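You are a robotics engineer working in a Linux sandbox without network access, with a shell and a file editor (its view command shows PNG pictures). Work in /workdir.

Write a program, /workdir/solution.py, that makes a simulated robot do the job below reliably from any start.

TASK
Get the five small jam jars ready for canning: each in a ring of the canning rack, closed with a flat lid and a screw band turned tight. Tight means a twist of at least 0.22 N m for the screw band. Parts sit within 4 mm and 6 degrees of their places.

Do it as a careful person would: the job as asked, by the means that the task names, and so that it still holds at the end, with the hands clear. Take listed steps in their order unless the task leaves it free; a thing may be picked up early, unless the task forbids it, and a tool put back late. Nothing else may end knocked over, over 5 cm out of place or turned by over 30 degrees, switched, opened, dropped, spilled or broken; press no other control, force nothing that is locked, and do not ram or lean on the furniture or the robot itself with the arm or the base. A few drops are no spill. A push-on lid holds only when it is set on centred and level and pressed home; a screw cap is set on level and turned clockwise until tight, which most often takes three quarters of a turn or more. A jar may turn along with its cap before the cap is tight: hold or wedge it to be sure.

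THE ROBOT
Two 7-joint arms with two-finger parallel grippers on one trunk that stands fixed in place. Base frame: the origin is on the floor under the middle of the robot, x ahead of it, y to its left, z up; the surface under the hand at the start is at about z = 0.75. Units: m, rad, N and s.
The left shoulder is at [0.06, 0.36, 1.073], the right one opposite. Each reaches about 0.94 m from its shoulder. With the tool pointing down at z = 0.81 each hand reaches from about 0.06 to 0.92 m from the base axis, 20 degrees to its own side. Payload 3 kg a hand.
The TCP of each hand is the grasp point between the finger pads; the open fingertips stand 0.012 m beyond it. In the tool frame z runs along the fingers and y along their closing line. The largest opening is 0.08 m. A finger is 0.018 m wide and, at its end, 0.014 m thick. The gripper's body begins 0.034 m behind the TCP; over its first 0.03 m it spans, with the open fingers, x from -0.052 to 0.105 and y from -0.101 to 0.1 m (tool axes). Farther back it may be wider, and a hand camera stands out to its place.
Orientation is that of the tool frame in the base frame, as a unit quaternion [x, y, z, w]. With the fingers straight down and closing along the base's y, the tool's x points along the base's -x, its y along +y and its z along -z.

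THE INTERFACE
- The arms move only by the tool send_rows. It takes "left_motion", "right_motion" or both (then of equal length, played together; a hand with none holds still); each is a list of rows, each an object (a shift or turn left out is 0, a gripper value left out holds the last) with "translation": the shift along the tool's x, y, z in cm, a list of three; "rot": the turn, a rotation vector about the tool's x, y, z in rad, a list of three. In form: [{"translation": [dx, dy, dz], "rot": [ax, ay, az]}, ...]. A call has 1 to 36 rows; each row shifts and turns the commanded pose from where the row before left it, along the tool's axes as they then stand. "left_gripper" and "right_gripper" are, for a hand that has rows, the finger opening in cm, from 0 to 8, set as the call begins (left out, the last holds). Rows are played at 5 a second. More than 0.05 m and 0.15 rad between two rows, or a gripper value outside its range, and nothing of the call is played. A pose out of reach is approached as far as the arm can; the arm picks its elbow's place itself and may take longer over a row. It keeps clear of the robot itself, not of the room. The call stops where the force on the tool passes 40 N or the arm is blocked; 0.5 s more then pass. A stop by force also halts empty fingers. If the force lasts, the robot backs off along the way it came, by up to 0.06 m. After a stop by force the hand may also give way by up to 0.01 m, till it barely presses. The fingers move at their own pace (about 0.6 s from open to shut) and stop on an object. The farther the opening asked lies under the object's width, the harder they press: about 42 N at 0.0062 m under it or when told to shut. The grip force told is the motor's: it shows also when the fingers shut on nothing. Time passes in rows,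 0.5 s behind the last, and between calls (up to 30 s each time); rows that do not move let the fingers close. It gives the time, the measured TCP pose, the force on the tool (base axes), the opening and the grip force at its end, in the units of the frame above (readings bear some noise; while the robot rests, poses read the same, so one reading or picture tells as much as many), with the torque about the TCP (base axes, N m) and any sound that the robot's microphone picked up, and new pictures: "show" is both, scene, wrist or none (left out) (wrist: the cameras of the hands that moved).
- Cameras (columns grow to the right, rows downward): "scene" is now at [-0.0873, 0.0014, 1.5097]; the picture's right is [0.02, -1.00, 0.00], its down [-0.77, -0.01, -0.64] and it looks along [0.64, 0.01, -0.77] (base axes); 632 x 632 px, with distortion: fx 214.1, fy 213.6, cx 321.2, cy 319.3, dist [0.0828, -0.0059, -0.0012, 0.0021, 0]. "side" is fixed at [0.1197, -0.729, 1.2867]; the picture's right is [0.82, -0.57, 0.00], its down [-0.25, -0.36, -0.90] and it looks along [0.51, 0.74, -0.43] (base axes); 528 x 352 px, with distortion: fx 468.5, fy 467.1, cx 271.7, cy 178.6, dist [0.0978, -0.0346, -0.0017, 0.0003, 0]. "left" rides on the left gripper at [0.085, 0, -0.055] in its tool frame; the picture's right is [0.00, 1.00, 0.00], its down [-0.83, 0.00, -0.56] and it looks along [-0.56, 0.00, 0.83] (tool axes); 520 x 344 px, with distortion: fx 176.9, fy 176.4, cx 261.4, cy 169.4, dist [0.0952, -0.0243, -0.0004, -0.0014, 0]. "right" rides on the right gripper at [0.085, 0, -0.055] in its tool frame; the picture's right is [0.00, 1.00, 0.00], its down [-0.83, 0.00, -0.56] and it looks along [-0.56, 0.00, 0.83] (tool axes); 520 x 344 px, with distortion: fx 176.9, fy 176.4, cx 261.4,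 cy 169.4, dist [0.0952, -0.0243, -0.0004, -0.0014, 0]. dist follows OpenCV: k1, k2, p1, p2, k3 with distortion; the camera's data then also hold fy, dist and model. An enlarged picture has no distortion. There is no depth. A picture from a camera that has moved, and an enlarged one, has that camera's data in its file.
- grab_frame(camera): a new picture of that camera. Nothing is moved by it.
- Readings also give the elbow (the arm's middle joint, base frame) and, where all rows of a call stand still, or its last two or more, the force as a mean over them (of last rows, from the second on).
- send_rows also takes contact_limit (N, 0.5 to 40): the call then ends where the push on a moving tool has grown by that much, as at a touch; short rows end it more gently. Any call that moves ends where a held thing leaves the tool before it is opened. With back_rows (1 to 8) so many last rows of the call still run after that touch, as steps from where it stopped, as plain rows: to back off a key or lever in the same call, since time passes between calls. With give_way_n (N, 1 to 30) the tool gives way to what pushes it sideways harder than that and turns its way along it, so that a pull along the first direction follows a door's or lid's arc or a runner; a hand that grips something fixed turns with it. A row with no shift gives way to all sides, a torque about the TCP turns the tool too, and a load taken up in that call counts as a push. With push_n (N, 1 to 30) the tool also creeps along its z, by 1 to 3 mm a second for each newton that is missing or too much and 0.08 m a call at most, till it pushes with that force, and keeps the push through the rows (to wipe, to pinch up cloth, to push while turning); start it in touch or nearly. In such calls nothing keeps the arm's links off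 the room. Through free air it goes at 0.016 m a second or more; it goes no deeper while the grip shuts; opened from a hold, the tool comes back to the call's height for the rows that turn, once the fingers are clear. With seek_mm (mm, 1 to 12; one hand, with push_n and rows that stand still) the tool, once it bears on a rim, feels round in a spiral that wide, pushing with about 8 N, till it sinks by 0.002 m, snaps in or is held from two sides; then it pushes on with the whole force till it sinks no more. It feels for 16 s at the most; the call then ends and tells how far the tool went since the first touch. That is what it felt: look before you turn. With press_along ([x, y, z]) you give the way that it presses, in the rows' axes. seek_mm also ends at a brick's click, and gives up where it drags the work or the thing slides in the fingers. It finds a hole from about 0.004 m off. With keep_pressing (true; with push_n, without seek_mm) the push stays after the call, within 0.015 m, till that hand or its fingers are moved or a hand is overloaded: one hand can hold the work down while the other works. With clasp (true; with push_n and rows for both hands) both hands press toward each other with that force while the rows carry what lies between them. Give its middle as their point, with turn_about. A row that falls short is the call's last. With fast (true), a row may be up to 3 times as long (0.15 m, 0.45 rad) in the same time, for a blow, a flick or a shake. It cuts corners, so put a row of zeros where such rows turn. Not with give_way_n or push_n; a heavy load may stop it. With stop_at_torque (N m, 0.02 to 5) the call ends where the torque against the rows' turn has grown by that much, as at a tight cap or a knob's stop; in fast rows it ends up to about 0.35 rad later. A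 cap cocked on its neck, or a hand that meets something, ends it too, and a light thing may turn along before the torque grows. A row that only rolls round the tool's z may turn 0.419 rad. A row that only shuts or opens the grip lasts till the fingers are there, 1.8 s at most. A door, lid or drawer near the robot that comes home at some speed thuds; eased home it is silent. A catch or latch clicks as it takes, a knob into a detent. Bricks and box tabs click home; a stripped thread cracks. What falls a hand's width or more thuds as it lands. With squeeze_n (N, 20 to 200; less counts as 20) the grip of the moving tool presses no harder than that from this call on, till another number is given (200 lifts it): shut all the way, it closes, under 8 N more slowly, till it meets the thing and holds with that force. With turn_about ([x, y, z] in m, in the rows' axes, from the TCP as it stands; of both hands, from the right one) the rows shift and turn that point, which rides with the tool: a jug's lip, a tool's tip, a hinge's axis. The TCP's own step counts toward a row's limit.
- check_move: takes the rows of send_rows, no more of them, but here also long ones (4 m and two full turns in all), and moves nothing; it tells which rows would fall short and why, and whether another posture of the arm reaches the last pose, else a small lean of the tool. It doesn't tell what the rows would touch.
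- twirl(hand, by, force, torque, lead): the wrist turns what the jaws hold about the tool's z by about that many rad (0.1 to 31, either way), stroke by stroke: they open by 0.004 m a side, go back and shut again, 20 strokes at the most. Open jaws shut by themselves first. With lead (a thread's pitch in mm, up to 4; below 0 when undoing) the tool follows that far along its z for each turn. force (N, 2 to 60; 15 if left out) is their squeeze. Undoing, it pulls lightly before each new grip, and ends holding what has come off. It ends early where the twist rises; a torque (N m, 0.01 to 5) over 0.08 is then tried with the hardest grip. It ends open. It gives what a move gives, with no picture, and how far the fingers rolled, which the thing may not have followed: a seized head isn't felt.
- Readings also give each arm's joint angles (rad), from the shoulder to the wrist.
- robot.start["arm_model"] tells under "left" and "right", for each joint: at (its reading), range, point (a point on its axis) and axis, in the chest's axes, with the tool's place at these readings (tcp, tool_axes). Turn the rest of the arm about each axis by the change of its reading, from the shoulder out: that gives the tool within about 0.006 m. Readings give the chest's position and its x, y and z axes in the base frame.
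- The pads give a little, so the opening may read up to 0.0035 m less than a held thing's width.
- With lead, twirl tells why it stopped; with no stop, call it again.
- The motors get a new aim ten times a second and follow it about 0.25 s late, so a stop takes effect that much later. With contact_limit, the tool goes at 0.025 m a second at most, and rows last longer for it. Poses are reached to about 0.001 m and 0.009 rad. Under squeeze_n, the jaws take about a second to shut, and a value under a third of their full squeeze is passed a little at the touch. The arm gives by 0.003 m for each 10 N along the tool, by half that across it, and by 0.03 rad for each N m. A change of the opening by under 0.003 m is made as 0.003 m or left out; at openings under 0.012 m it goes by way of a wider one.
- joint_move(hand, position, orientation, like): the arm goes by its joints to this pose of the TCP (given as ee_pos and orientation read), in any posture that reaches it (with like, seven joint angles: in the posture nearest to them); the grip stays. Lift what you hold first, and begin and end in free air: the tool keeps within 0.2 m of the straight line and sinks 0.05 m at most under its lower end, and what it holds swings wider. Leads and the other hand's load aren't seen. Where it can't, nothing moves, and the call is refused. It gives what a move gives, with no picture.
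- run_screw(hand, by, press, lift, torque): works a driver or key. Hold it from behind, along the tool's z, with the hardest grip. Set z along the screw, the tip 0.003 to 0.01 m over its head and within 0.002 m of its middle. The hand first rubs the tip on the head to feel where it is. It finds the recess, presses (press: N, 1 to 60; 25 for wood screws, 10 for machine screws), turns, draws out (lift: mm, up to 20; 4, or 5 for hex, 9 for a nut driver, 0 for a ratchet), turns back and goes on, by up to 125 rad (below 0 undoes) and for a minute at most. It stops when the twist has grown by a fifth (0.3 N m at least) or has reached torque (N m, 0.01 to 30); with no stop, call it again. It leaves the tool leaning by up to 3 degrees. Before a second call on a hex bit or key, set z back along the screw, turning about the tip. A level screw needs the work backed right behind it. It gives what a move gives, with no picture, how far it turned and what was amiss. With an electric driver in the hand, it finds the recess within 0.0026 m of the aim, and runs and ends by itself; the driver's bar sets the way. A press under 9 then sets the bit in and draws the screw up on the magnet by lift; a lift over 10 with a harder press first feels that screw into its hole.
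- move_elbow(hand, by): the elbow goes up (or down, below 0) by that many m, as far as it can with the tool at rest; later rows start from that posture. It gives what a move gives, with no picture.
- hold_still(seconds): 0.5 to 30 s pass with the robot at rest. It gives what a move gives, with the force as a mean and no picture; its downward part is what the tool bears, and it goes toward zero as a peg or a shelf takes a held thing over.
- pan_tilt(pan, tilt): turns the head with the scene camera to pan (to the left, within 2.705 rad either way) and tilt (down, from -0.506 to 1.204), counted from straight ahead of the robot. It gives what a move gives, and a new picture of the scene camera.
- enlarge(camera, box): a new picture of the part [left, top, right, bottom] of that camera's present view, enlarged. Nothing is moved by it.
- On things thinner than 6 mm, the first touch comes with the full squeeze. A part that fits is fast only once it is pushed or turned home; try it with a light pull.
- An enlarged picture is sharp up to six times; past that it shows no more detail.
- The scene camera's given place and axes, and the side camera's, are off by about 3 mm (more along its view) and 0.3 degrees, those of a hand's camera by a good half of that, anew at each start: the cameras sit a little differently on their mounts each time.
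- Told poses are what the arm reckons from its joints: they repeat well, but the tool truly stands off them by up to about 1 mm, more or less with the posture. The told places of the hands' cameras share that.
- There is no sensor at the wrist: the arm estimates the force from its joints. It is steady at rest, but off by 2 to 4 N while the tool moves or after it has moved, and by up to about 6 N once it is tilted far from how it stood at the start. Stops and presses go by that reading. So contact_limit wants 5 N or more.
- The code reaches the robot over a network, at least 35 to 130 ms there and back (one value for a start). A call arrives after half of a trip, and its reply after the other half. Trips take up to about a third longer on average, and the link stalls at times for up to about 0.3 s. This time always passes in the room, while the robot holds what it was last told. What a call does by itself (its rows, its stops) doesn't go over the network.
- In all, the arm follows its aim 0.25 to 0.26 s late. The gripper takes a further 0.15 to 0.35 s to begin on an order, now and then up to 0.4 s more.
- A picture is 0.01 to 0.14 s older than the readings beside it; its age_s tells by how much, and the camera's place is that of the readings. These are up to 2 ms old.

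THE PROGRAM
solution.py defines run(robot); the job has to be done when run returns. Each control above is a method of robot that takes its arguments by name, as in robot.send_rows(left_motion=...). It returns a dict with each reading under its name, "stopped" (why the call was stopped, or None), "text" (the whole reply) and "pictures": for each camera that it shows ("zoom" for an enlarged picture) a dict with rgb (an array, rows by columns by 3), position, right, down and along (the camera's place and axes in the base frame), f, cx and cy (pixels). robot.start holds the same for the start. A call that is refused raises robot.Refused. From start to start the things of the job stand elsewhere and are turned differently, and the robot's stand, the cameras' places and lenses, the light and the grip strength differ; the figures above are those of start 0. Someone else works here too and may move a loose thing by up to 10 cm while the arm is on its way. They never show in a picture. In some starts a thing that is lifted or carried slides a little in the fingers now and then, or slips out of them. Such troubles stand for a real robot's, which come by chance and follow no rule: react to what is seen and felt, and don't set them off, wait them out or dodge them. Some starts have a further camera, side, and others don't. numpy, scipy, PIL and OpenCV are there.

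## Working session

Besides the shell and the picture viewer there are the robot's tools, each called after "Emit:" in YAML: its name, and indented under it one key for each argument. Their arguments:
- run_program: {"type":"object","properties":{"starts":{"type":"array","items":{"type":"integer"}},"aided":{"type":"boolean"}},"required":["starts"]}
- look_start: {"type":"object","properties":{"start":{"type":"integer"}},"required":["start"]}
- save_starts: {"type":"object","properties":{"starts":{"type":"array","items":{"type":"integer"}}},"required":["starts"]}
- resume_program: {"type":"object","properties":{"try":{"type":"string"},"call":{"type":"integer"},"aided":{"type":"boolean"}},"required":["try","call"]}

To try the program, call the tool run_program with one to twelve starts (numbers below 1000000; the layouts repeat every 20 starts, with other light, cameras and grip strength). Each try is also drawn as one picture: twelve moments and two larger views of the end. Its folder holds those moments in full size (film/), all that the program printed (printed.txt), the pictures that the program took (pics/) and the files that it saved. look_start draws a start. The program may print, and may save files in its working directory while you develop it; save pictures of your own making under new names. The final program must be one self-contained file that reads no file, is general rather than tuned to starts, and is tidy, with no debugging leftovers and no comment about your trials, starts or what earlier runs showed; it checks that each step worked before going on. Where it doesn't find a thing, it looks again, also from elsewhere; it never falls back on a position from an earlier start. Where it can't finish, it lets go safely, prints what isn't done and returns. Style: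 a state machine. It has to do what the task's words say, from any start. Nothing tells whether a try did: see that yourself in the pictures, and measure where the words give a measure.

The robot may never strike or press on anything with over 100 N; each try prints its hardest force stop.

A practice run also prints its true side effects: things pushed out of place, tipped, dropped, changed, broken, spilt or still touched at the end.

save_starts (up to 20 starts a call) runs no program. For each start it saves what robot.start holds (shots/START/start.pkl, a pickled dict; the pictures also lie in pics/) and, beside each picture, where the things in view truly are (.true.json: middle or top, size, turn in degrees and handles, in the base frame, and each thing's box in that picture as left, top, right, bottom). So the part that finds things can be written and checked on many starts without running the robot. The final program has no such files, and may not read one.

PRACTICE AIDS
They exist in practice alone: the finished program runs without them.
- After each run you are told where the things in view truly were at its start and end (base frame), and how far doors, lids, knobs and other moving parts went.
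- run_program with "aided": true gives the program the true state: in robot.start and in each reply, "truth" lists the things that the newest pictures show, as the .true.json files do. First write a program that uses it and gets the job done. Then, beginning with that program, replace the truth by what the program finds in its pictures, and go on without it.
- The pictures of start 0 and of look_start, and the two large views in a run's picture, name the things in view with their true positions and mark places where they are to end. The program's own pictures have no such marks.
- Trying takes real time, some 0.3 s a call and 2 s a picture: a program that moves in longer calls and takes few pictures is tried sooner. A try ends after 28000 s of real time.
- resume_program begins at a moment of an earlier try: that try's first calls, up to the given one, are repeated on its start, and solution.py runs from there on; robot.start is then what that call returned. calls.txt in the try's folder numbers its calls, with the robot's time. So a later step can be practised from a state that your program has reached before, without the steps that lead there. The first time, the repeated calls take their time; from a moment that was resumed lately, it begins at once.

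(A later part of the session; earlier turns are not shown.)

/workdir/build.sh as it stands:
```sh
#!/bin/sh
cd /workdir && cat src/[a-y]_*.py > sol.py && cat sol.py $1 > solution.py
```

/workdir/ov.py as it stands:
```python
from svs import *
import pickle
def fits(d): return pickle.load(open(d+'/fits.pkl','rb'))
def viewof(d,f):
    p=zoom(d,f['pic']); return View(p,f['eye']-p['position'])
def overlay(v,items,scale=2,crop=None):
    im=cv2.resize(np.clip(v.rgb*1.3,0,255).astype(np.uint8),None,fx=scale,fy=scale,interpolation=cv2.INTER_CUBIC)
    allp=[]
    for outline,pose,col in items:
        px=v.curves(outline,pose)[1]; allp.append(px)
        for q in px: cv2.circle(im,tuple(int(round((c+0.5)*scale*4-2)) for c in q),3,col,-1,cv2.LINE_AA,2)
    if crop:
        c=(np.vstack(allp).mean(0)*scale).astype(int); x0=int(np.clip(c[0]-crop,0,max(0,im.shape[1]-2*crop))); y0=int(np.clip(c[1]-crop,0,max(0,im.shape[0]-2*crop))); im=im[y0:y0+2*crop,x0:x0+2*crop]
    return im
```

```bash
cd /workdir; ./build.sh; wc solution.py; python3 -c "import ast;ast.parse(open('solution.py').read())"; grep -n "open(\|imwrite\|pickle\|truth" solution.py | head; cp solution.py cand_029.py; rm -rf src_029; cp -r src src_029; ls runs | tail -3; free -g
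```

```text
 1600  8616 75366 solution.py
026_start197
027_start181
028_start181
               total        used        free      shared  buff/cache   available
Mem:               3           0           3           0           0           3
Swap:              0           0           0
```

Emit:
run_program:
  starts: [206,218,201,210,211,202,204,209,213,216]

```text
start 206: the program ran to its end; ended at 1070 s after 599 calls; force stops 0; side effects: none; picture: runs/029_start206/film.png
truly, at the start (base frame, m): canning rack middle [0.708, -0.036, 0.774], turned -92.0 degrees; small jam jar middle [0.728, 0.134, 0.799], turned 14.0 degrees; flat lid middle [0.548, -0.122, 0.781], turned -92.0 degrees; small jam jar middle [0.706, 0.341, 0.799], turned -90.0 degrees; flat lid middle [0.545, -0.197, 0.781], turned -92.0 degrees; small jam jar middle [0.45, 0.144, 0.777], turned 94.0 degrees; flat lid middle [0.542, -0.272, 0.781], turned -92.0 degrees; small jam jar middle [0.627, 0.163, 0.799], turned -129.0 degrees; flat lid middle [0.539, -0.347, 0.781], turned -92.0 degrees; small jam jar middle [0.615, 0.34, 0.799], turned -137.0 degrees; flat lid middle [0.536, -0.421, 0.781], turned -92.0 degrees; screw band middle [0.776, -0.229, 0.769], turned -92.0 degrees; screw band middle [0.612, -0.326, 0.769], turned 180.0 degrees; screw band middle [0.66, -0.479, 0.765], turned -81.0 degrees; screw band middle [0.636, -0.243, 0.769], turned -21.0 degrees; screw band middle [0.772, -0.507, 0.757], turned -46.0 degrees
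truly, at the end (base frame, m): canning rack middle [0.708, -0.036, 0.774], turned -92.0 degrees; small jam jar middle [0.733, 0.034, 0.803], turned 112.0 degrees; flat lid middle [0.783, -0.037, 0.84], turned 7.0 degrees; small jam jar middle [0.646, -0.076, 0.803], turned -13.0 degrees; flat lid middle [0.733, 0.033, 0.84], turned 59.0 degrees; small jam jar middle [0.783, -0.037, 0.803], turned -94.0 degrees; flat lid middle [0.728, -0.107, 0.84], turned 25.0 degrees; small jam jar middle [0.728, -0.107, 0.803], turned -83.0 degrees; flat lid middle [0.651, 0.009, 0.84], turned 88.0 degrees; small jam jar middle [0.65, 0.009, 0.803], turned -44.0 degrees; flat lid middle [0.646, -0.076, 0.84], turned 80.0 degrees; screw band middle [0.65, 0.009, 0.836], turned 91.0 degrees; screw band middle [0.733, 0.034, 0.836], turned 81.0 degrees; screw band middle [0.728, -0.107, 0.836], turned -175.0 degrees; screw band middle [0.783, -0.037, 0.836], turned 166.0 degrees; screw band middle [0.646, -0.076, 0.836], turned -81.0 degrees
Trouble: the open jar is not where it was
All five jars stand closed in the rack.

start 218: the program ran to its end; ended at 1038 s after 600 calls; force stops 0; side effects: none; picture: runs/029_start218/film.png
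truly, at the start (base frame, m): canning rack middle [0.747, 0.139, 0.774], turned -92.0 degrees; small jam jar middle [0.814, 0.317, 0.799], turned -117.0 degrees; flat lid middle [0.587, 0.053, 0.781], turned -92.0 degrees; small jam jar middle [0.574, 0.332, 0.799], turned 177.0 degrees; flat lid middle [0.584, -0.022, 0.781], turned -92.0 degrees; small jam jar middle [0.834, 0.539, 0.799], turned 139.0 degrees; flat lid middle [0.581, -0.097, 0.781], turned -92.0 degrees; small jam jar middle [0.718, 0.305, 0.799], turned 103.0 degrees; flat lid middle [0.578, -0.172, 0.781], turned -92.0 degrees; small jam jar middle [0.718, 0.524, 0.799], turned -97.0 degrees; flat lid middle [0.575, -0.247, 0.781], turned -92.0 degrees; screw band middle [0.815, -0.053, 0.769], turned -92.0 degrees; screw band middle [0.778, -0.162, 0.769], turned 83.0 degrees; screw band middle [0.705, -0.3, 0.766], turned 11.0 degrees; screw band middle [0.726, -0.048, 0.769], turned -95.0 degrees; screw band middle [0.684, -0.152, 0.769], turned -146.0 degrees
truly, at the end (base frame, m): canning rack middle [0.747, 0.139, 0.774], turned -92.0 degrees; small jam jar middle [0.768, 0.067, 0.803], turned 7.0 degrees; flat lid middle [0.822, 0.137, 0.84], turned 77.0 degrees; small jam jar middle [0.821, 0.136, 0.803], turned -69.0 degrees; flat lid middle [0.774, 0.209, 0.84], turned 98.0 degrees; small jam jar middle [0.687, 0.099, 0.803], turned 78.0 degrees; flat lid middle [0.768, 0.067, 0.84], turned 93.0 degrees; small jam jar middle [0.774, 0.209, 0.803], turned -120.0 degrees; flat lid middle [0.69, 0.185, 0.84], turned 106.0 degrees; small jam jar middle [0.69, 0.185, 0.803], turned 17.0 degrees; flat lid middle [0.686, 0.099, 0.84], turned 96.0 degrees; screw band middle [0.687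, 0.099, 0.836], turned -62.0 degrees; screw band middle [0.69, 0.185, 0.836], turned 53.0 degrees; screw band middle [0.768, 0.067, 0.836], turned -138.0 degrees; screw band middle [0.774, 0.209, 0.836], turned 150.0 degrees; screw band middle [0.821, 0.136, 0.836], turned 117.0 degrees
All five jars stand closed in the rack.

start 201: the program ran to its end; ended at 1337 s after 769 calls; force stops 0; side effects: none; picture: runs/029_start201/film.png
truly, at the start (base frame, m): canning rack middle [0.705, 0.086, 0.774], turned -90.0 degrees; small jam jar middle [0.766, 0.266, 0.799], turned -115.0 degrees; flat lid middle [0.548, -0.005, 0.781], turned -90.0 degrees; small jam jar middle [0.572, 0.435, 0.799], turned -174.0 degrees; flat lid middle [0.547, -0.08, 0.781], turned -90.0 degrees; small jam jar middle [0.698, 0.468, 0.799], turned -93.0 degrees; flat lid middle [0.547, -0.155, 0.781], turned -90.0 degrees; small jam jar middle [0.661, 0.251, 0.799], turned 23.0 degrees; flat lid middle [0.547, -0.23, 0.781], turned -90.0 degrees; small jam jar middle [0.449, 0.304, 0.778], turned 87.0 degrees; flat lid middle [0.546, -0.305, 0.781], turned -90.0 degrees; screw band middle [0.779, -0.104, 0.769], turned -90.0 degrees; screw band middle [0.806, -0.305, 0.769], turned -3.0 degrees; screw band middle [0.609, -0.406, 0.757], turned -52.0 degrees; screw band middle [0.695, -0.142, 0.769], turned -84.0 degrees; screw band middle [0.71, -0.409, 0.757], turned -60.0 degrees
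truly, at the end (base frame, m): canning rack middle [0.705, 0.086, 0.774], turned -90.0 degrees; small jam jar middle [0.728, 0.016, 0.803], turned -15.0 degrees; flat lid middle [0.78, 0.086, 0.84], turned 103.0 degrees; small jam jar middle [0.645, 0.13, 0.803], turned -127.0 degrees; flat lid middle [0.729, 0.157, 0.84], turned 109.0 degrees; small jam jar middle [0.646, 0.043, 0.803], turned 37.0 degrees; flat lid middle [0.727, 0.016, 0.84], turned 72.0 degrees; small jam jar middle [0.729, 0.157, 0.803], turned 172.0 degrees; flat lid middle [0.645, 0.13, 0.84], turned 41.0 degrees; small jam jar middle [0.78, 0.086, 0.803], turned 56.0 degrees; flat lid middle [0.646, 0.043, 0.84], turned 135.0 degrees; screw band middle [0.728, 0.016, 0.836], turned -144.0 degrees; screw band middle [0.646, 0.043, 0.836], turned -51.0 degrees; screw band middle [0.78, 0.086, 0.836], turned -62.0 degrees; screw band middle [0.729, 0.157, 0.836], turned -153.0 degrees; screw band middle [0.645, 0.13, 0.836], turned 176.0 degrees
Trouble: the closed jar has slipped out
Trouble: the closed jar has slipped out
Trouble: the closed jar has slipped out
All five jars stand closed in the rack.

start 210: the program ran to its end; ended at 1037 s after 641 calls; force stops 0; side effects: none; picture: runs/029_start210/film.png
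truly, at the start (base frame, m): canning rack middle [0.706, -0.016, 0.774], turned -177.0 degrees; small jam jar middle [0.757, 0.162, 0.799], turned -116.0 degrees; flat lid middle [0.535, -0.106, 0.781], turned -91.0 degrees; small jam jar middle [0.788, 0.27, 0.799], turned -47.0 degrees; flat lid middle [0.534, -0.181, 0.781], turned -91.0 degrees; small jam jar middle [0.758, 0.386, 0.799], turned 86.0 degrees; flat lid middle [0.533, -0.256, 0.781], turned -91.0 degrees; small jam jar middle [0.64, 0.19, 0.799], turned -49.0 degrees; flat lid middle [0.531, -0.331, 0.781], turned -91.0 degrees; small jam jar middle [0.443, -0.061, 0.778], turned -92.0 degrees; flat lid middle [0.53, -0.406, 0.781], turned -91.0 degrees; screw band middle [0.741, -0.198, 0.769], turned 142.0 degrees; screw band middle [0.773, -0.488, 0.757], turned 145.0 degrees; screw band middle [0.608, -0.346, 0.769], turned 166.0 degrees; screw band middle [0.617, -0.229, 0.769], turned 34.0 degrees; screw band middle [0.665, -0.445, 0.769], turned -36.0 degrees
truly, at the end (base frame, m): canning rack middle [0.706, -0.016, 0.774], turned -177.0 degrees; small jam jar middle [0.71, -0.09, 0.803], turned -61.0 degrees; flat lid middle [0.779, -0.035, 0.84], turned 15.0 degrees; small jam jar middle [0.66, 0.041, 0.803], turned 40.0 degrees; flat lid middle [0.746, 0.045, 0.84], turned 64.0 degrees; small jam jar middle [0.637, -0.043, 0.803], turned 131.0 degrees; flat lid middle [0.71, -0.089, 0.84], turned 26.0 degrees; small jam jar middle [0.746, 0.046, 0.803], turned 53.0 degrees; flat lid middle [0.66, 0.041, 0.84], turned 76.0 degrees; small jam jar middle [0.778, -0.035, 0.803], turned -101.0 degrees; flat lid middle [0.637, -0.043, 0.84], turned 53.0 degrees; screw band middle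 [0.71, -0.09, 0.836], turned 23.0 degrees; screw band middle [0.637, -0.043, 0.836], turned 84.0 degrees; screw band middle [0.746, 0.046, 0.836], turned 73.0 degrees; screw band middle [0.778, -0.035, 0.836], turned -131.0 degrees; screw band middle [0.66, 0.041, 0.836], turned 126.0 degrees
Trouble: the jar is not where it stood
All five jars stand closed in the rack.

start 211: the program ran to its end; ended at 1109 s after 637 calls; force stops 0; side effects: none; picture: runs/029_start211/film.png
truly, at the start (base frame, m): canning rack middle [0.755, 0.131, 0.774], turned -90.0 degrees; small jam jar middle [0.815, 0.311, 0.799], turned -115.0 degrees; flat lid middle [0.598, 0.039, 0.781], turned -90.0 degrees; small jam jar middle [0.832, 0.42, 0.799], turned -119.0 degrees; flat lid middle [0.598, -0.036, 0.781], turned -90.0 degrees; small jam jar middle [0.807, 0.612, 0.777], turned 172.0 degrees; flat lid middle [0.598, -0.111, 0.781], turned -90.0 degrees; small jam jar middle [0.723, 0.333, 0.799], turned 26.0 degrees; flat lid middle [0.598, -0.186, 0.781], turned -90.0 degrees; small jam jar middle [0.7, 0.432, 0.799], turned 47.0 degrees; flat lid middle [0.598, -0.261, 0.781], turned -90.0 degrees; screw band middle [0.794, -0.055, 0.769], turned -2.0 degrees; screw band middle [0.747, -0.342, 0.757], turned -115.0 degrees; screw band middle [0.664, -0.322, 0.764], turned 93.0 degrees; screw band middle [0.678, -0.071, 0.769], turned 30.0 degrees; screw band middle [0.691, -0.243, 0.769], turned -44.0 degrees
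truly, at the end (base frame, m): canning rack middle [0.755, 0.131, 0.774], turned -90.0 degrees; small jam jar middle [0.779, 0.06, 0.803], turned -5.0 degrees; flat lid middle [0.829, 0.131, 0.84], turned 82.0 degrees; small jam jar middle [0.696, 0.088, 0.803], turned -12.0 degrees; flat lid middle [0.779, 0.06, 0.84], turned 77.0 degrees; small jam jar middle [0.695, 0.174, 0.803], turned -17.0 degrees; flat lid middle [0.778, 0.201, 0.84], turned 106.0 degrees; small jam jar middle [0.829, 0.131, 0.803], turned 145.0 degrees; flat lid middle [0.696, 0.089, 0.84], turned 94.0 degrees; small jam jar middle [0.778, 0.201, 0.803], turned 167.0 degrees; flat lid middle [0.695, 0.175, 0.84], turned 102.0 degrees; screw band middle [0.695, 0.174, 0.836], turned 71.0 degrees; screw band middle [0.696, 0.088, 0.836], turned -122.0 degrees; screw band middle [0.779, 0.06, 0.836], turned 71.0 degrees; screw band middle [0.829, 0.131, 0.836], turned -60.0 degrees; screw band middle [0.778, 0.201, 0.836], turned -103.0 degrees
Trouble: the fingers met something at the band
All five jars stand closed in the rack.

start 202: the program ran to its end; ended at 968 s after 585 calls; force stops 0; side effects: none; picture: runs/029_start202/film.png
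truly, at the start (base frame, m): canning rack middle [0.705, 0.081, 0.774], turned -90.0 degrees; small jam jar middle [0.788, 0.245, 0.799], turned 81.0 degrees; flat lid middle [0.548, -0.011, 0.781], turned -90.0 degrees; small jam jar middle [0.616, 0.552, 0.777], turned -178.0 degrees; flat lid middle [0.548, -0.086, 0.781], turned -90.0 degrees; small jam jar middle [0.745, 0.56, 0.777], turned -7.0 degrees; flat lid middle [0.548, -0.161, 0.781], turned -90.0 degrees; small jam jar middle [0.606, 0.263, 0.799], turned 45.0 degrees; flat lid middle [0.548, -0.236, 0.781], turned -90.0 degrees; small jam jar middle [0.552, 0.356, 0.799], turned -51.0 degrees; flat lid middle [0.548, -0.311, 0.781], turned -90.0 degrees; screw band middle [0.776, -0.151, 0.769], turned 28.0 degrees; screw band middle [0.773, -0.293, 0.769], turned 76.0 degrees; screw band middle [0.747, -0.386, 0.757], turned -17.0 degrees; screw band middle [0.668, -0.083, 0.769], turned 162.0 degrees; screw band middle [0.636, -0.214, 0.769], turned -119.0 degrees
truly, at the end (base frame, m): canning rack middle [0.705, 0.081, 0.774], turned -90.0 degrees; small jam jar middle [0.729, 0.151, 0.803], turned -169.0 degrees; flat lid middle [0.779, 0.081, 0.84], turned 81.0 degrees; small jam jar middle [0.645, 0.037, 0.803], turned -125.0 degrees; flat lid middle [0.727, 0.011, 0.84], turned 47.0 degrees; small jam jar middle [0.646, 0.125, 0.803], turned 54.0 degrees; flat lid middle [0.729, 0.15, 0.84], turned 80.0 degrees; small jam jar middle [0.779, 0.08, 0.803], turned 170.0 degrees; flat lid middle [0.646, 0.037, 0.84], turned 99.0 degrees; small jam jar middle [0.728, 0.012, 0.803], turned 25.0 degrees; flat lid middle [0.646, 0.125, 0.84], turned 88.0 degrees; screw band middle [0.729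, 0.151, 0.836], turned -89.0 degrees; screw band middle [0.645, 0.037, 0.836], turned -10.0 degrees; screw band middle [0.646, 0.125, 0.836], turned 167.0 degrees; screw band middle [0.779, 0.08, 0.836], turned 49.0 degrees; screw band middle [0.728, 0.012, 0.836], turned 119.0 degrees
All five jars stand closed in the rack.

start 204: the program ran to its end; ended at 1188 s after 681 calls; force stops 0; side effects: none; picture: runs/029_start204/film.png
truly, at the start (base frame, m): canning rack middle [0.76, 0.039, 0.774], turned -91.0 degrees; small jam jar middle [0.835, 0.243, 0.799], turned -99.0 degrees; flat lid middle [0.602, -0.05, 0.781], turned -91.0 degrees; small jam jar middle [0.536, 0.178, 0.792], turned -125.0 degrees; flat lid middle [0.6, -0.125, 0.781], turned -91.0 degrees; small jam jar middle [0.847, 0.338, 0.799], turned 79.0 degrees; flat lid middle [0.599, -0.2, 0.781], turned -91.0 degrees; small jam jar middle [0.683, 0.204, 0.799], turned 104.0 degrees; flat lid middle [0.597, -0.275, 0.781], turned -91.0 degrees; small jam jar middle [0.666, 0.418, 0.799], turned -47.0 degrees; flat lid middle [0.596, -0.35, 0.781], turned -91.0 degrees; screw band middle [0.825, -0.164, 0.769], turned -177.0 degrees; screw band middle [0.856, -0.285, 0.769], turned 92.0 degrees; screw band middle [0.793, -0.376, 0.769], turned 37.0 degrees; screw band middle [0.71, -0.139, 0.769], turned 96.0 degrees; screw band middle [0.687, -0.259, 0.769], turned -179.0 degrees
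truly, at the end (base frame, m): canning rack middle [0.76, 0.039, 0.774], turned -91.0 degrees; small jam jar middle [0.702, 0.084, 0.803], turned 165.0 degrees; flat lid middle [0.835, 0.038, 0.84], turned 63.0 degrees; small jam jar middle [0.835, 0.038, 0.803], turned -13.0 degrees; flat lid middle [0.786, 0.109, 0.84], turned 65.0 degrees; small jam jar middle [0.701, -0.004, 0.803], turned 44.0 degrees; flat lid middle [0.783, -0.031, 0.84], turned 7.0 degrees; small jam jar middle [0.786, 0.11, 0.803], turned -156.0 degrees; flat lid middle [0.702, 0.084, 0.84], turned 74.0 degrees; small jam jar middle [0.783, -0.031, 0.803], turned -30.0 degrees; flat lid middle [0.701, -0.003, 0.84], turned 125.0 degrees; screw band middle [0.783, -0.031, 0.836], turned 7.0 degrees; screw band middle [0.701, -0.004, 0.836], turned 175.0 degrees; screw band middle [0.702, 0.084, 0.836], turned -71.0 degrees; screw band middle [0.786, 0.11, 0.836], turned -24.0 degrees; screw band middle [0.835, 0.038, 0.836], turned 64.0 degrees
Trouble: the band is not where it was
Trouble: the closed jar has slipped out
All five jars stand closed in the rack.

start 209: the program ran to its end; ended at 1049 s after 618 calls; force stops 0; side effects: none; picture: runs/029_start209/film.png
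truly, at the start (base frame, m): canning rack middle [0.705, 0.181, 0.774], turned -90.0 degrees; small jam jar middle [0.712, 0.373, 0.799], turned -75.0 degrees; flat lid middle [0.548, 0.089, 0.781], turned -90.0 degrees; small jam jar middle [0.74, 0.456, 0.799], turned -101.0 degrees; flat lid middle [0.548, 0.014, 0.781], turned -90.0 degrees; small jam jar middle [0.713, 0.551, 0.799], turned -114.0 degrees; flat lid middle [0.548, -0.061, 0.781], turned -90.0 degrees; small jam jar middle [0.601, 0.356, 0.799], turned 130.0 degrees; flat lid middle [0.548, -0.136, 0.781], turned -90.0 degrees; small jam jar middle [0.445, 0.354, 0.777], turned 92.0 degrees; flat lid middle [0.548, -0.211, 0.781], turned -90.0 degrees; screw band middle [0.78, -0.009, 0.769], turned -90.0 degrees; screw band middle [0.702, -0.281, 0.757], turned 65.0 degrees; screw band middle [0.677, -0.142, 0.769], turned -90.0 degrees; screw band middle [0.645, -0.03, 0.769], turned 47.0 degrees; screw band middle [0.794, -0.285, 0.757], turned -171.0 degrees
truly, at the end (base frame, m): canning rack middle [0.705, 0.181, 0.774], turned -90.0 degrees; small jam jar middle [0.729, 0.251, 0.803], turned 86.0 degrees; flat lid middle [0.78, 0.181, 0.84], turned 96.0 degrees; small jam jar middle [0.646, 0.224, 0.803], turned 46.0 degrees; flat lid middle [0.728, 0.11, 0.84], turned 110.0 degrees; small jam jar middle [0.646, 0.138, 0.803], turned 23.0 degrees; flat lid middle [0.73, 0.251, 0.84], turned 131.0 degrees; small jam jar middle [0.729, 0.11, 0.803], turned -83.0 degrees; flat lid middle [0.647, 0.225, 0.84], turned 134.0 degrees; small jam jar middle [0.78, 0.181, 0.803], turned -71.0 degrees; flat lid middle [0.646, 0.138, 0.84], turned 136.0 degrees; screw band middle [0.729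, 0.251, 0.836], turned 62.0 degrees; screw band middle [0.646, 0.224, 0.836], turned 36.0 degrees; screw band middle [0.729, 0.11, 0.836], turned -153.0 degrees; screw band middle [0.78, 0.181, 0.836], turned -34.0 degrees; screw band middle [0.646, 0.138, 0.836], turned -126.0 degrees
Trouble: the fingers did not shut on the band
All five jars stand closed in the rack.

start 213: the program ran to its end; ended at 993 s after 590 calls; force stops 0; side effects: none; picture: runs/029_start213/film.png
truly, at the start (base frame, m): canning rack middle [0.717, 0.195, 0.774], turned -91.0 degrees; small jam jar middle [0.78, 0.374, 0.799], turned -116.0 degrees; flat lid middle [0.559, 0.105, 0.781], turned -91.0 degrees; small jam jar middle [0.781, 0.455, 0.799], turned 92.0 degrees; flat lid middle [0.558, 0.03, 0.781], turned -91.0 degrees; small jam jar middle [0.458, 0.389, 0.777], turned -91.0 degrees; flat lid middle [0.557, -0.045, 0.781], turned -91.0 degrees; small jam jar middle [0.682, 0.387, 0.799], turned 135.0 degrees; flat lid middle [0.556, -0.12, 0.781], turned -91.0 degrees; small jam jar middle [0.588, 0.503, 0.799], turned -63.0 degrees; flat lid middle [0.555, -0.195, 0.781], turned -91.0 degrees; screw band middle [0.754, 0.0, 0.769], turned -21.0 degrees; screw band middle [0.776, -0.089, 0.769], turned -171.0 degrees; screw band middle [0.713, -0.288, 0.757], turned -90.0 degrees; screw band middle [0.667, -0.011, 0.769], turned -128.0 degrees; screw band middle [0.68, -0.101, 0.769], turned -14.0 degrees
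truly, at the end (base frame, m): canning rack middle [0.717, 0.195, 0.774], turned -91.0 degrees; small jam jar middle [0.74, 0.125, 0.803], turned 3.0 degrees; flat lid middle [0.792, 0.195, 0.84], turned 84.0 degrees; small jam jar middle [0.657, 0.152, 0.803], turned 163.0 degrees; flat lid middle [0.743, 0.265, 0.84], turned 92.0 degrees; small jam jar middle [0.792, 0.194, 0.803], turned 154.0 degrees; flat lid middle [0.74, 0.125, 0.84], turned 88.0 degrees; small jam jar middle [0.742, 0.265, 0.803], turned -98.0 degrees; flat lid middle [0.66, 0.239, 0.84], turned 101.0 degrees; small jam jar middle [0.659, 0.239, 0.803], turned 42.0 degrees; flat lid middle [0.657, 0.153, 0.84], turned 61.0 degrees; screw band middle [0.74, 0.125, 0.836], turned -70.0 degrees; screw band middle [0.657, 0.152, 0.836], turned 59.0 degrees; screw band middle [0.659, 0.239, 0.836], turned -103.0 degrees; screw band middle [0.792, 0.194, 0.836], turned 122.0 degrees; screw band middle [0.742, 0.265, 0.836], turned -82.0 degrees
Trouble: the jar is not where it stood
All five jars stand closed in the rack.

start 216: the program ran to its end; ended at 997 s after 597 calls; force stops 0; side effects: none; picture: runs/029_start216/film.png
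truly, at the start (base frame, m): canning rack middle [0.717, 0.043, 0.774], turned -93.0 degrees; small jam jar middle [0.777, 0.208, 0.799], turned 169.0 degrees; flat lid middle [0.555, -0.041, 0.781], turned -93.0 degrees; small jam jar middle [0.781, 0.378, 0.799], turned -167.0 degrees; flat lid middle [0.551, -0.116, 0.781], turned -93.0 degrees; small jam jar middle [0.765, 0.476, 0.793], turned -148.0 degrees; flat lid middle [0.547, -0.191, 0.781], turned -93.0 degrees; small jam jar middle [0.663, 0.22, 0.799], turned -132.0 degrees; flat lid middle [0.543, -0.265, 0.781], turned -93.0 degrees; small jam jar middle [0.622, 0.441, 0.799], turned -44.0 degrees; flat lid middle [0.539, -0.34, 0.781], turned -93.0 degrees; screw band middle [0.767, -0.158, 0.769], turned -173.0 degrees; screw band middle [0.647, -0.422, 0.757], turned 136.0 degrees; screw band middle [0.778, -0.426, 0.757], turned 41.0 degrees; screw band middle [0.67, -0.18, 0.769], turned -93.0 degrees; screw band middle [0.661, -0.324, 0.769], turned 110.0 degrees
truly, at the end (base frame, m): canning rack middle [0.717, 0.043, 0.774], turned -93.0 degrees; small jam jar middle [0.744, 0.111, 0.803], turned -108.0 degrees; flat lid middle [0.791, 0.039, 0.84], turned 47.0 degrees; small jam jar middle [0.66, 0.089, 0.803], turned -98.0 degrees; flat lid middle [0.744, 0.111, 0.84], turned 44.0 degrees; small jam jar middle [0.656, 0.002, 0.803], turned -109.0 degrees; flat lid middle [0.736, -0.029, 0.84], turned 1.0 degrees; small jam jar middle [0.791, 0.038, 0.803], turned -37.0 degrees; flat lid middle [0.66, 0.089, 0.84], turned 63.0 degrees; small jam jar middle [0.736, -0.029, 0.803], turned -29.0 degrees; flat lid middle [0.656, 0.002, 0.84], turned 43.0 degrees; screw band middle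 [0.66, 0.089, 0.836], turned 19.0 degrees; screw band middle [0.736, -0.029, 0.836], turned -100.0 degrees; screw band middle [0.656, 0.002, 0.836], turned -21.0 degrees; screw band middle [0.791, 0.038, 0.836], turned 141.0 degrees; screw band middle [0.744, 0.111, 0.836], turned -8.0 degrees
All five jars stand closed in the rack.
```

```bash
cd /workdir; cp solution.py good_029.py; cmp cand_029.py solution.py && echo same; cat endv.py; python3 endv.py 029; ls runs/029_start206; head -c 1500 runs/029_start206/calls.txt; echo; cat runs/029_start201/printed.txt | head -30; grep -n "def tighten" -A75 solution.py
```

```text
same
from ov import *
import glob
ims=[]
for d in sorted(glob.glob(f'runs/{sys.argv[1]}_start*')):
    fs=sorted(glob.glob(d+'/pics/*_zoom.png'),key=lambda f:int(f.split('/')[-1].split('_')[0]))
    P=[data.pic(f) for f in fs]; P=[p for p in P if p['rgb'].shape[0]==p['rgb'].shape[1] or p['position'][2]>1.4][-3:]
    v=View(stitch(P)); s=Survey(v); c=v.project(s.rack.p+0.04*UP).astype(int)
    im=np.clip(v.rgb[max(0,c[1]-130):c[1]+130,c[0]-150:c[0]+150],0,255).astype(np.uint8).copy()
    cv2.putText(im,d[-3:],(4,20),0,0.7,(0,255,0),2); ims.append(im)
data.grid(ims,5)
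calls.txt
film
film.png
pics
printed.txt
solution.py
1 2.4 s joint_move
2 4.5 s joint_move
3 5.7 s pan_tilt
4 5.9 s enlarge
5 6.0 s enlarge
6 6.2 s enlarge
7 14.5 s joint_move
8 15.8 s send_rows
9 15.9 s enlarge
10 23.0 s send_rows
11 25.6 s joint_move
12 29.4 s send_rows
13 30.7 s send_rows
14 33.5 s send_rows
15 35.5 s send_rows
16 36.8 s send_rows
17 40.6 s send_rows
18 44.8 s send_rows
19 47.5 s send_rows
20 48.7 s send_rows
21 50.0 s send_rows
22 55.3 s send_rows
23 57.4 s joint_move
24 57.6 s enlarge
25 57.8 s enlarge
26 57.9 s enlarge
27 64.2 s joint_move
28 65.7 s send_rows
29 65.8 s enlarge
30 72.3 s send_rows
31 72.4 s enlarge
32 75.3 s send_rows
33 75.5 s enlarge
34 78.4 s send_rows
35 78.5 s enlarge
36 80.1 s send_rows
37 81.9 s send_rows
38 83.5 s send_rows
39 84.8 s send_rows
40 87.8 s send_rows
41 88.0 s enlarge
42 89.7 s send_rows
43 90.6 s send_rows
44 91.9 s send_rows
45 92.8 s send_rows
46 93.0 s enlarge
47 96.2 s send_rows
48 96.4 s enlarge
49 98.0 s send_rows
50 99.8 s send_rows
51 100.6 s send_rows
52 101.6 s send_rows
53 102.5 s send_rows
54 103.8 s send_rows
55 105.0 s send_rows
56 112.3 s send_rows
57 112.4 s enlarge
58 114.2 s send_rows
59 115.0 s send_rows
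60 117.4 s send_rows
61 125.1 s send_rows
62 126.0 s send_rows
63 127.5 s send_rows
64 128.3 s send_rows
65 131.3 s send_rows
66 132.2 s send_rows
67 132.3 s enlarge
68 133.4 s send_rows
69 135.2 s send_rows
70 136.9 s send_rows
71 144.7 s send_rows
72 145.5 s send_rows
73 146.8 s send_rows
74 147.6 s send_rows
75 150.7 s send_rows
76 151.5 s send_r
Trouble: the closed jar has slipped out
Trouble: the closed jar has slipped out
Trouble: the closed jar has slipped out
All five jars stand closed in the rack.
1185:    def tighten(self):
1186-        """Lifts the jar by its band, holds it with the left hand and twists."""
1187-        top, side = self.right, self.left
1188-        roll = 125 * DEG - top.middle_yaw(self.jar.pose.p)
1189-        self.see_band(top, roll)
1190-        spot = self.jar.pose.p
1191-        hold = self.side_hold(spot)
1192-        ready = Pose(hold.point(-0.14), hold.R)
1193-        self.travel(side, ready, MAX_OPENING)
1194-        self.close_on(top, JAR_BY_BAND, self.jar, top.upright(self.jar.pose.point(JAR_BY_BAND.grip_height), roll))
1195-        self.seen.things.remove(self.jar)
1196-        top.move(top.pose.moved((hold.p[2] - 0.027 - TABLE) * UP), step=0.025)
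1197-        try:
1198-            side.move(Pose(hold.point(-0.045), hold.R))
1199-            if side.feel(hold, 0.003, 10, 0.005) > 0.003:
1200-                raise Trouble("the left hand met the jar")
1201-            tight = self.twist(top, side)
1202-        finally:
1203-            side.grip(MAX_OPENING)
1204-            side.move(ready)
1205-        self.set_down(top, spot)
1206-        if not tight:
1207-            raise Trouble("the band is not tight")
1208-        return self.rack
1209-
1210-    def rack(self):
1211-        """Stands the closed jar in the farthest free ring."""
1212-        free = [p for p in ring_places(self.seen.rack) if not any_near(p, self.seen.racked, 0.03)]
1213-        in_the_way = [jar.middle for jar in self.seen.all(*JAR_KINDS)]
1214-        goal = max(free, key=lambda p: p[0] - self.missed(p) - 2 * any_near(p, in_the_way, 0.06))
1215-        into = self.plan(self.hands, JAR_BY_BAND, Pose(goal, EYE), self.room(self.jar))
1216-        hand = into.hand
1217-        self.calibrate(hand)
1218-        if not self.see_rack(hand):
1219-            raise Trouble("the rack is not where it was")
1220-        place = min(ring_places(self.seen.rack), key=lambda p: norm(p - goal))
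1221-        into = self.plan([hand], JAR_BY_BAND, Pose(place, EYE), self.room(self.jar))
1222-        self.take(self.approach([hand], self.jar, JAR_BY_BAND, [into.tilt], hand.roll(into.pose)), self.jar)
1223-        self.carry(hand, into.pose.moved((RING_TOP + 0.008) * UP))
1224-        self.measure_load(hand, hand.look([hand.pose.p, place], 0.045), closed_top, trusted=0.5)
1225-        self.lower_into_ring(hand, self.holding_at(hand, place))
1226-        self.release(hand)
1227-        hand.move(Pose(hand.pose.point(-0.04), hand.pose.R))
1228-        self.misses = []
1229-        self.jars_done += 1
1230-        return self.survey
1231-
1232-    def search(self):
1233-        """Looks for what the head camera does not show, with the hand cameras over the table."""
1234-        self.searches += 1
1235-        if self.searches > MAX_SEARCHES:
1236-            return self.finish
1237-        self.seen.things = [thing for thing in self.seen.things if self.missed(thing.middle) < 3]
1238-        self.misses = []
1239-        for hand in self.hands:
1240-            for x, y in ((0.47, 0.42), (0.76, 0.42), (0.76, 0.05), (0.47, 0.05)):
1241-                self.seen.add(self.look_at(hand, np.array([x, hand.sign * y, TABLE]), 0.15))
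1242-        return self.choose_jar
1243-
1244-    def recover(self):
1245-        """Frees both hands.  What they still hold goes back to where it came from."""
1246-        for hand in sorted(self.hands, key=lambda hand: hand.load is not None):
1247-            if hand.load is not None and hand.loaded:
1248-                try:
1249-                    self.carry(hand, hand.load.refuge.moved(0.02 * UP))
1250-                except Trouble as trouble:
1251-                    self.note(trouble)
1252-            if hand.load is not None and hand.loaded:
1253-                hand.feel(hand.pose.moved(-0.15 * UP), 0)
1254-            hand.load = None
1255-            if not hand.parked:
1256-                hand.grip(hand.opening + (0.016 if hand.loaded else 0.008))
1257-                hand.send(hand.rows([Pose(hand.pose.point(-0.05), hand.pose.R)]))
1258-        return self.survey
1259-
1260-    def finish(self):
```

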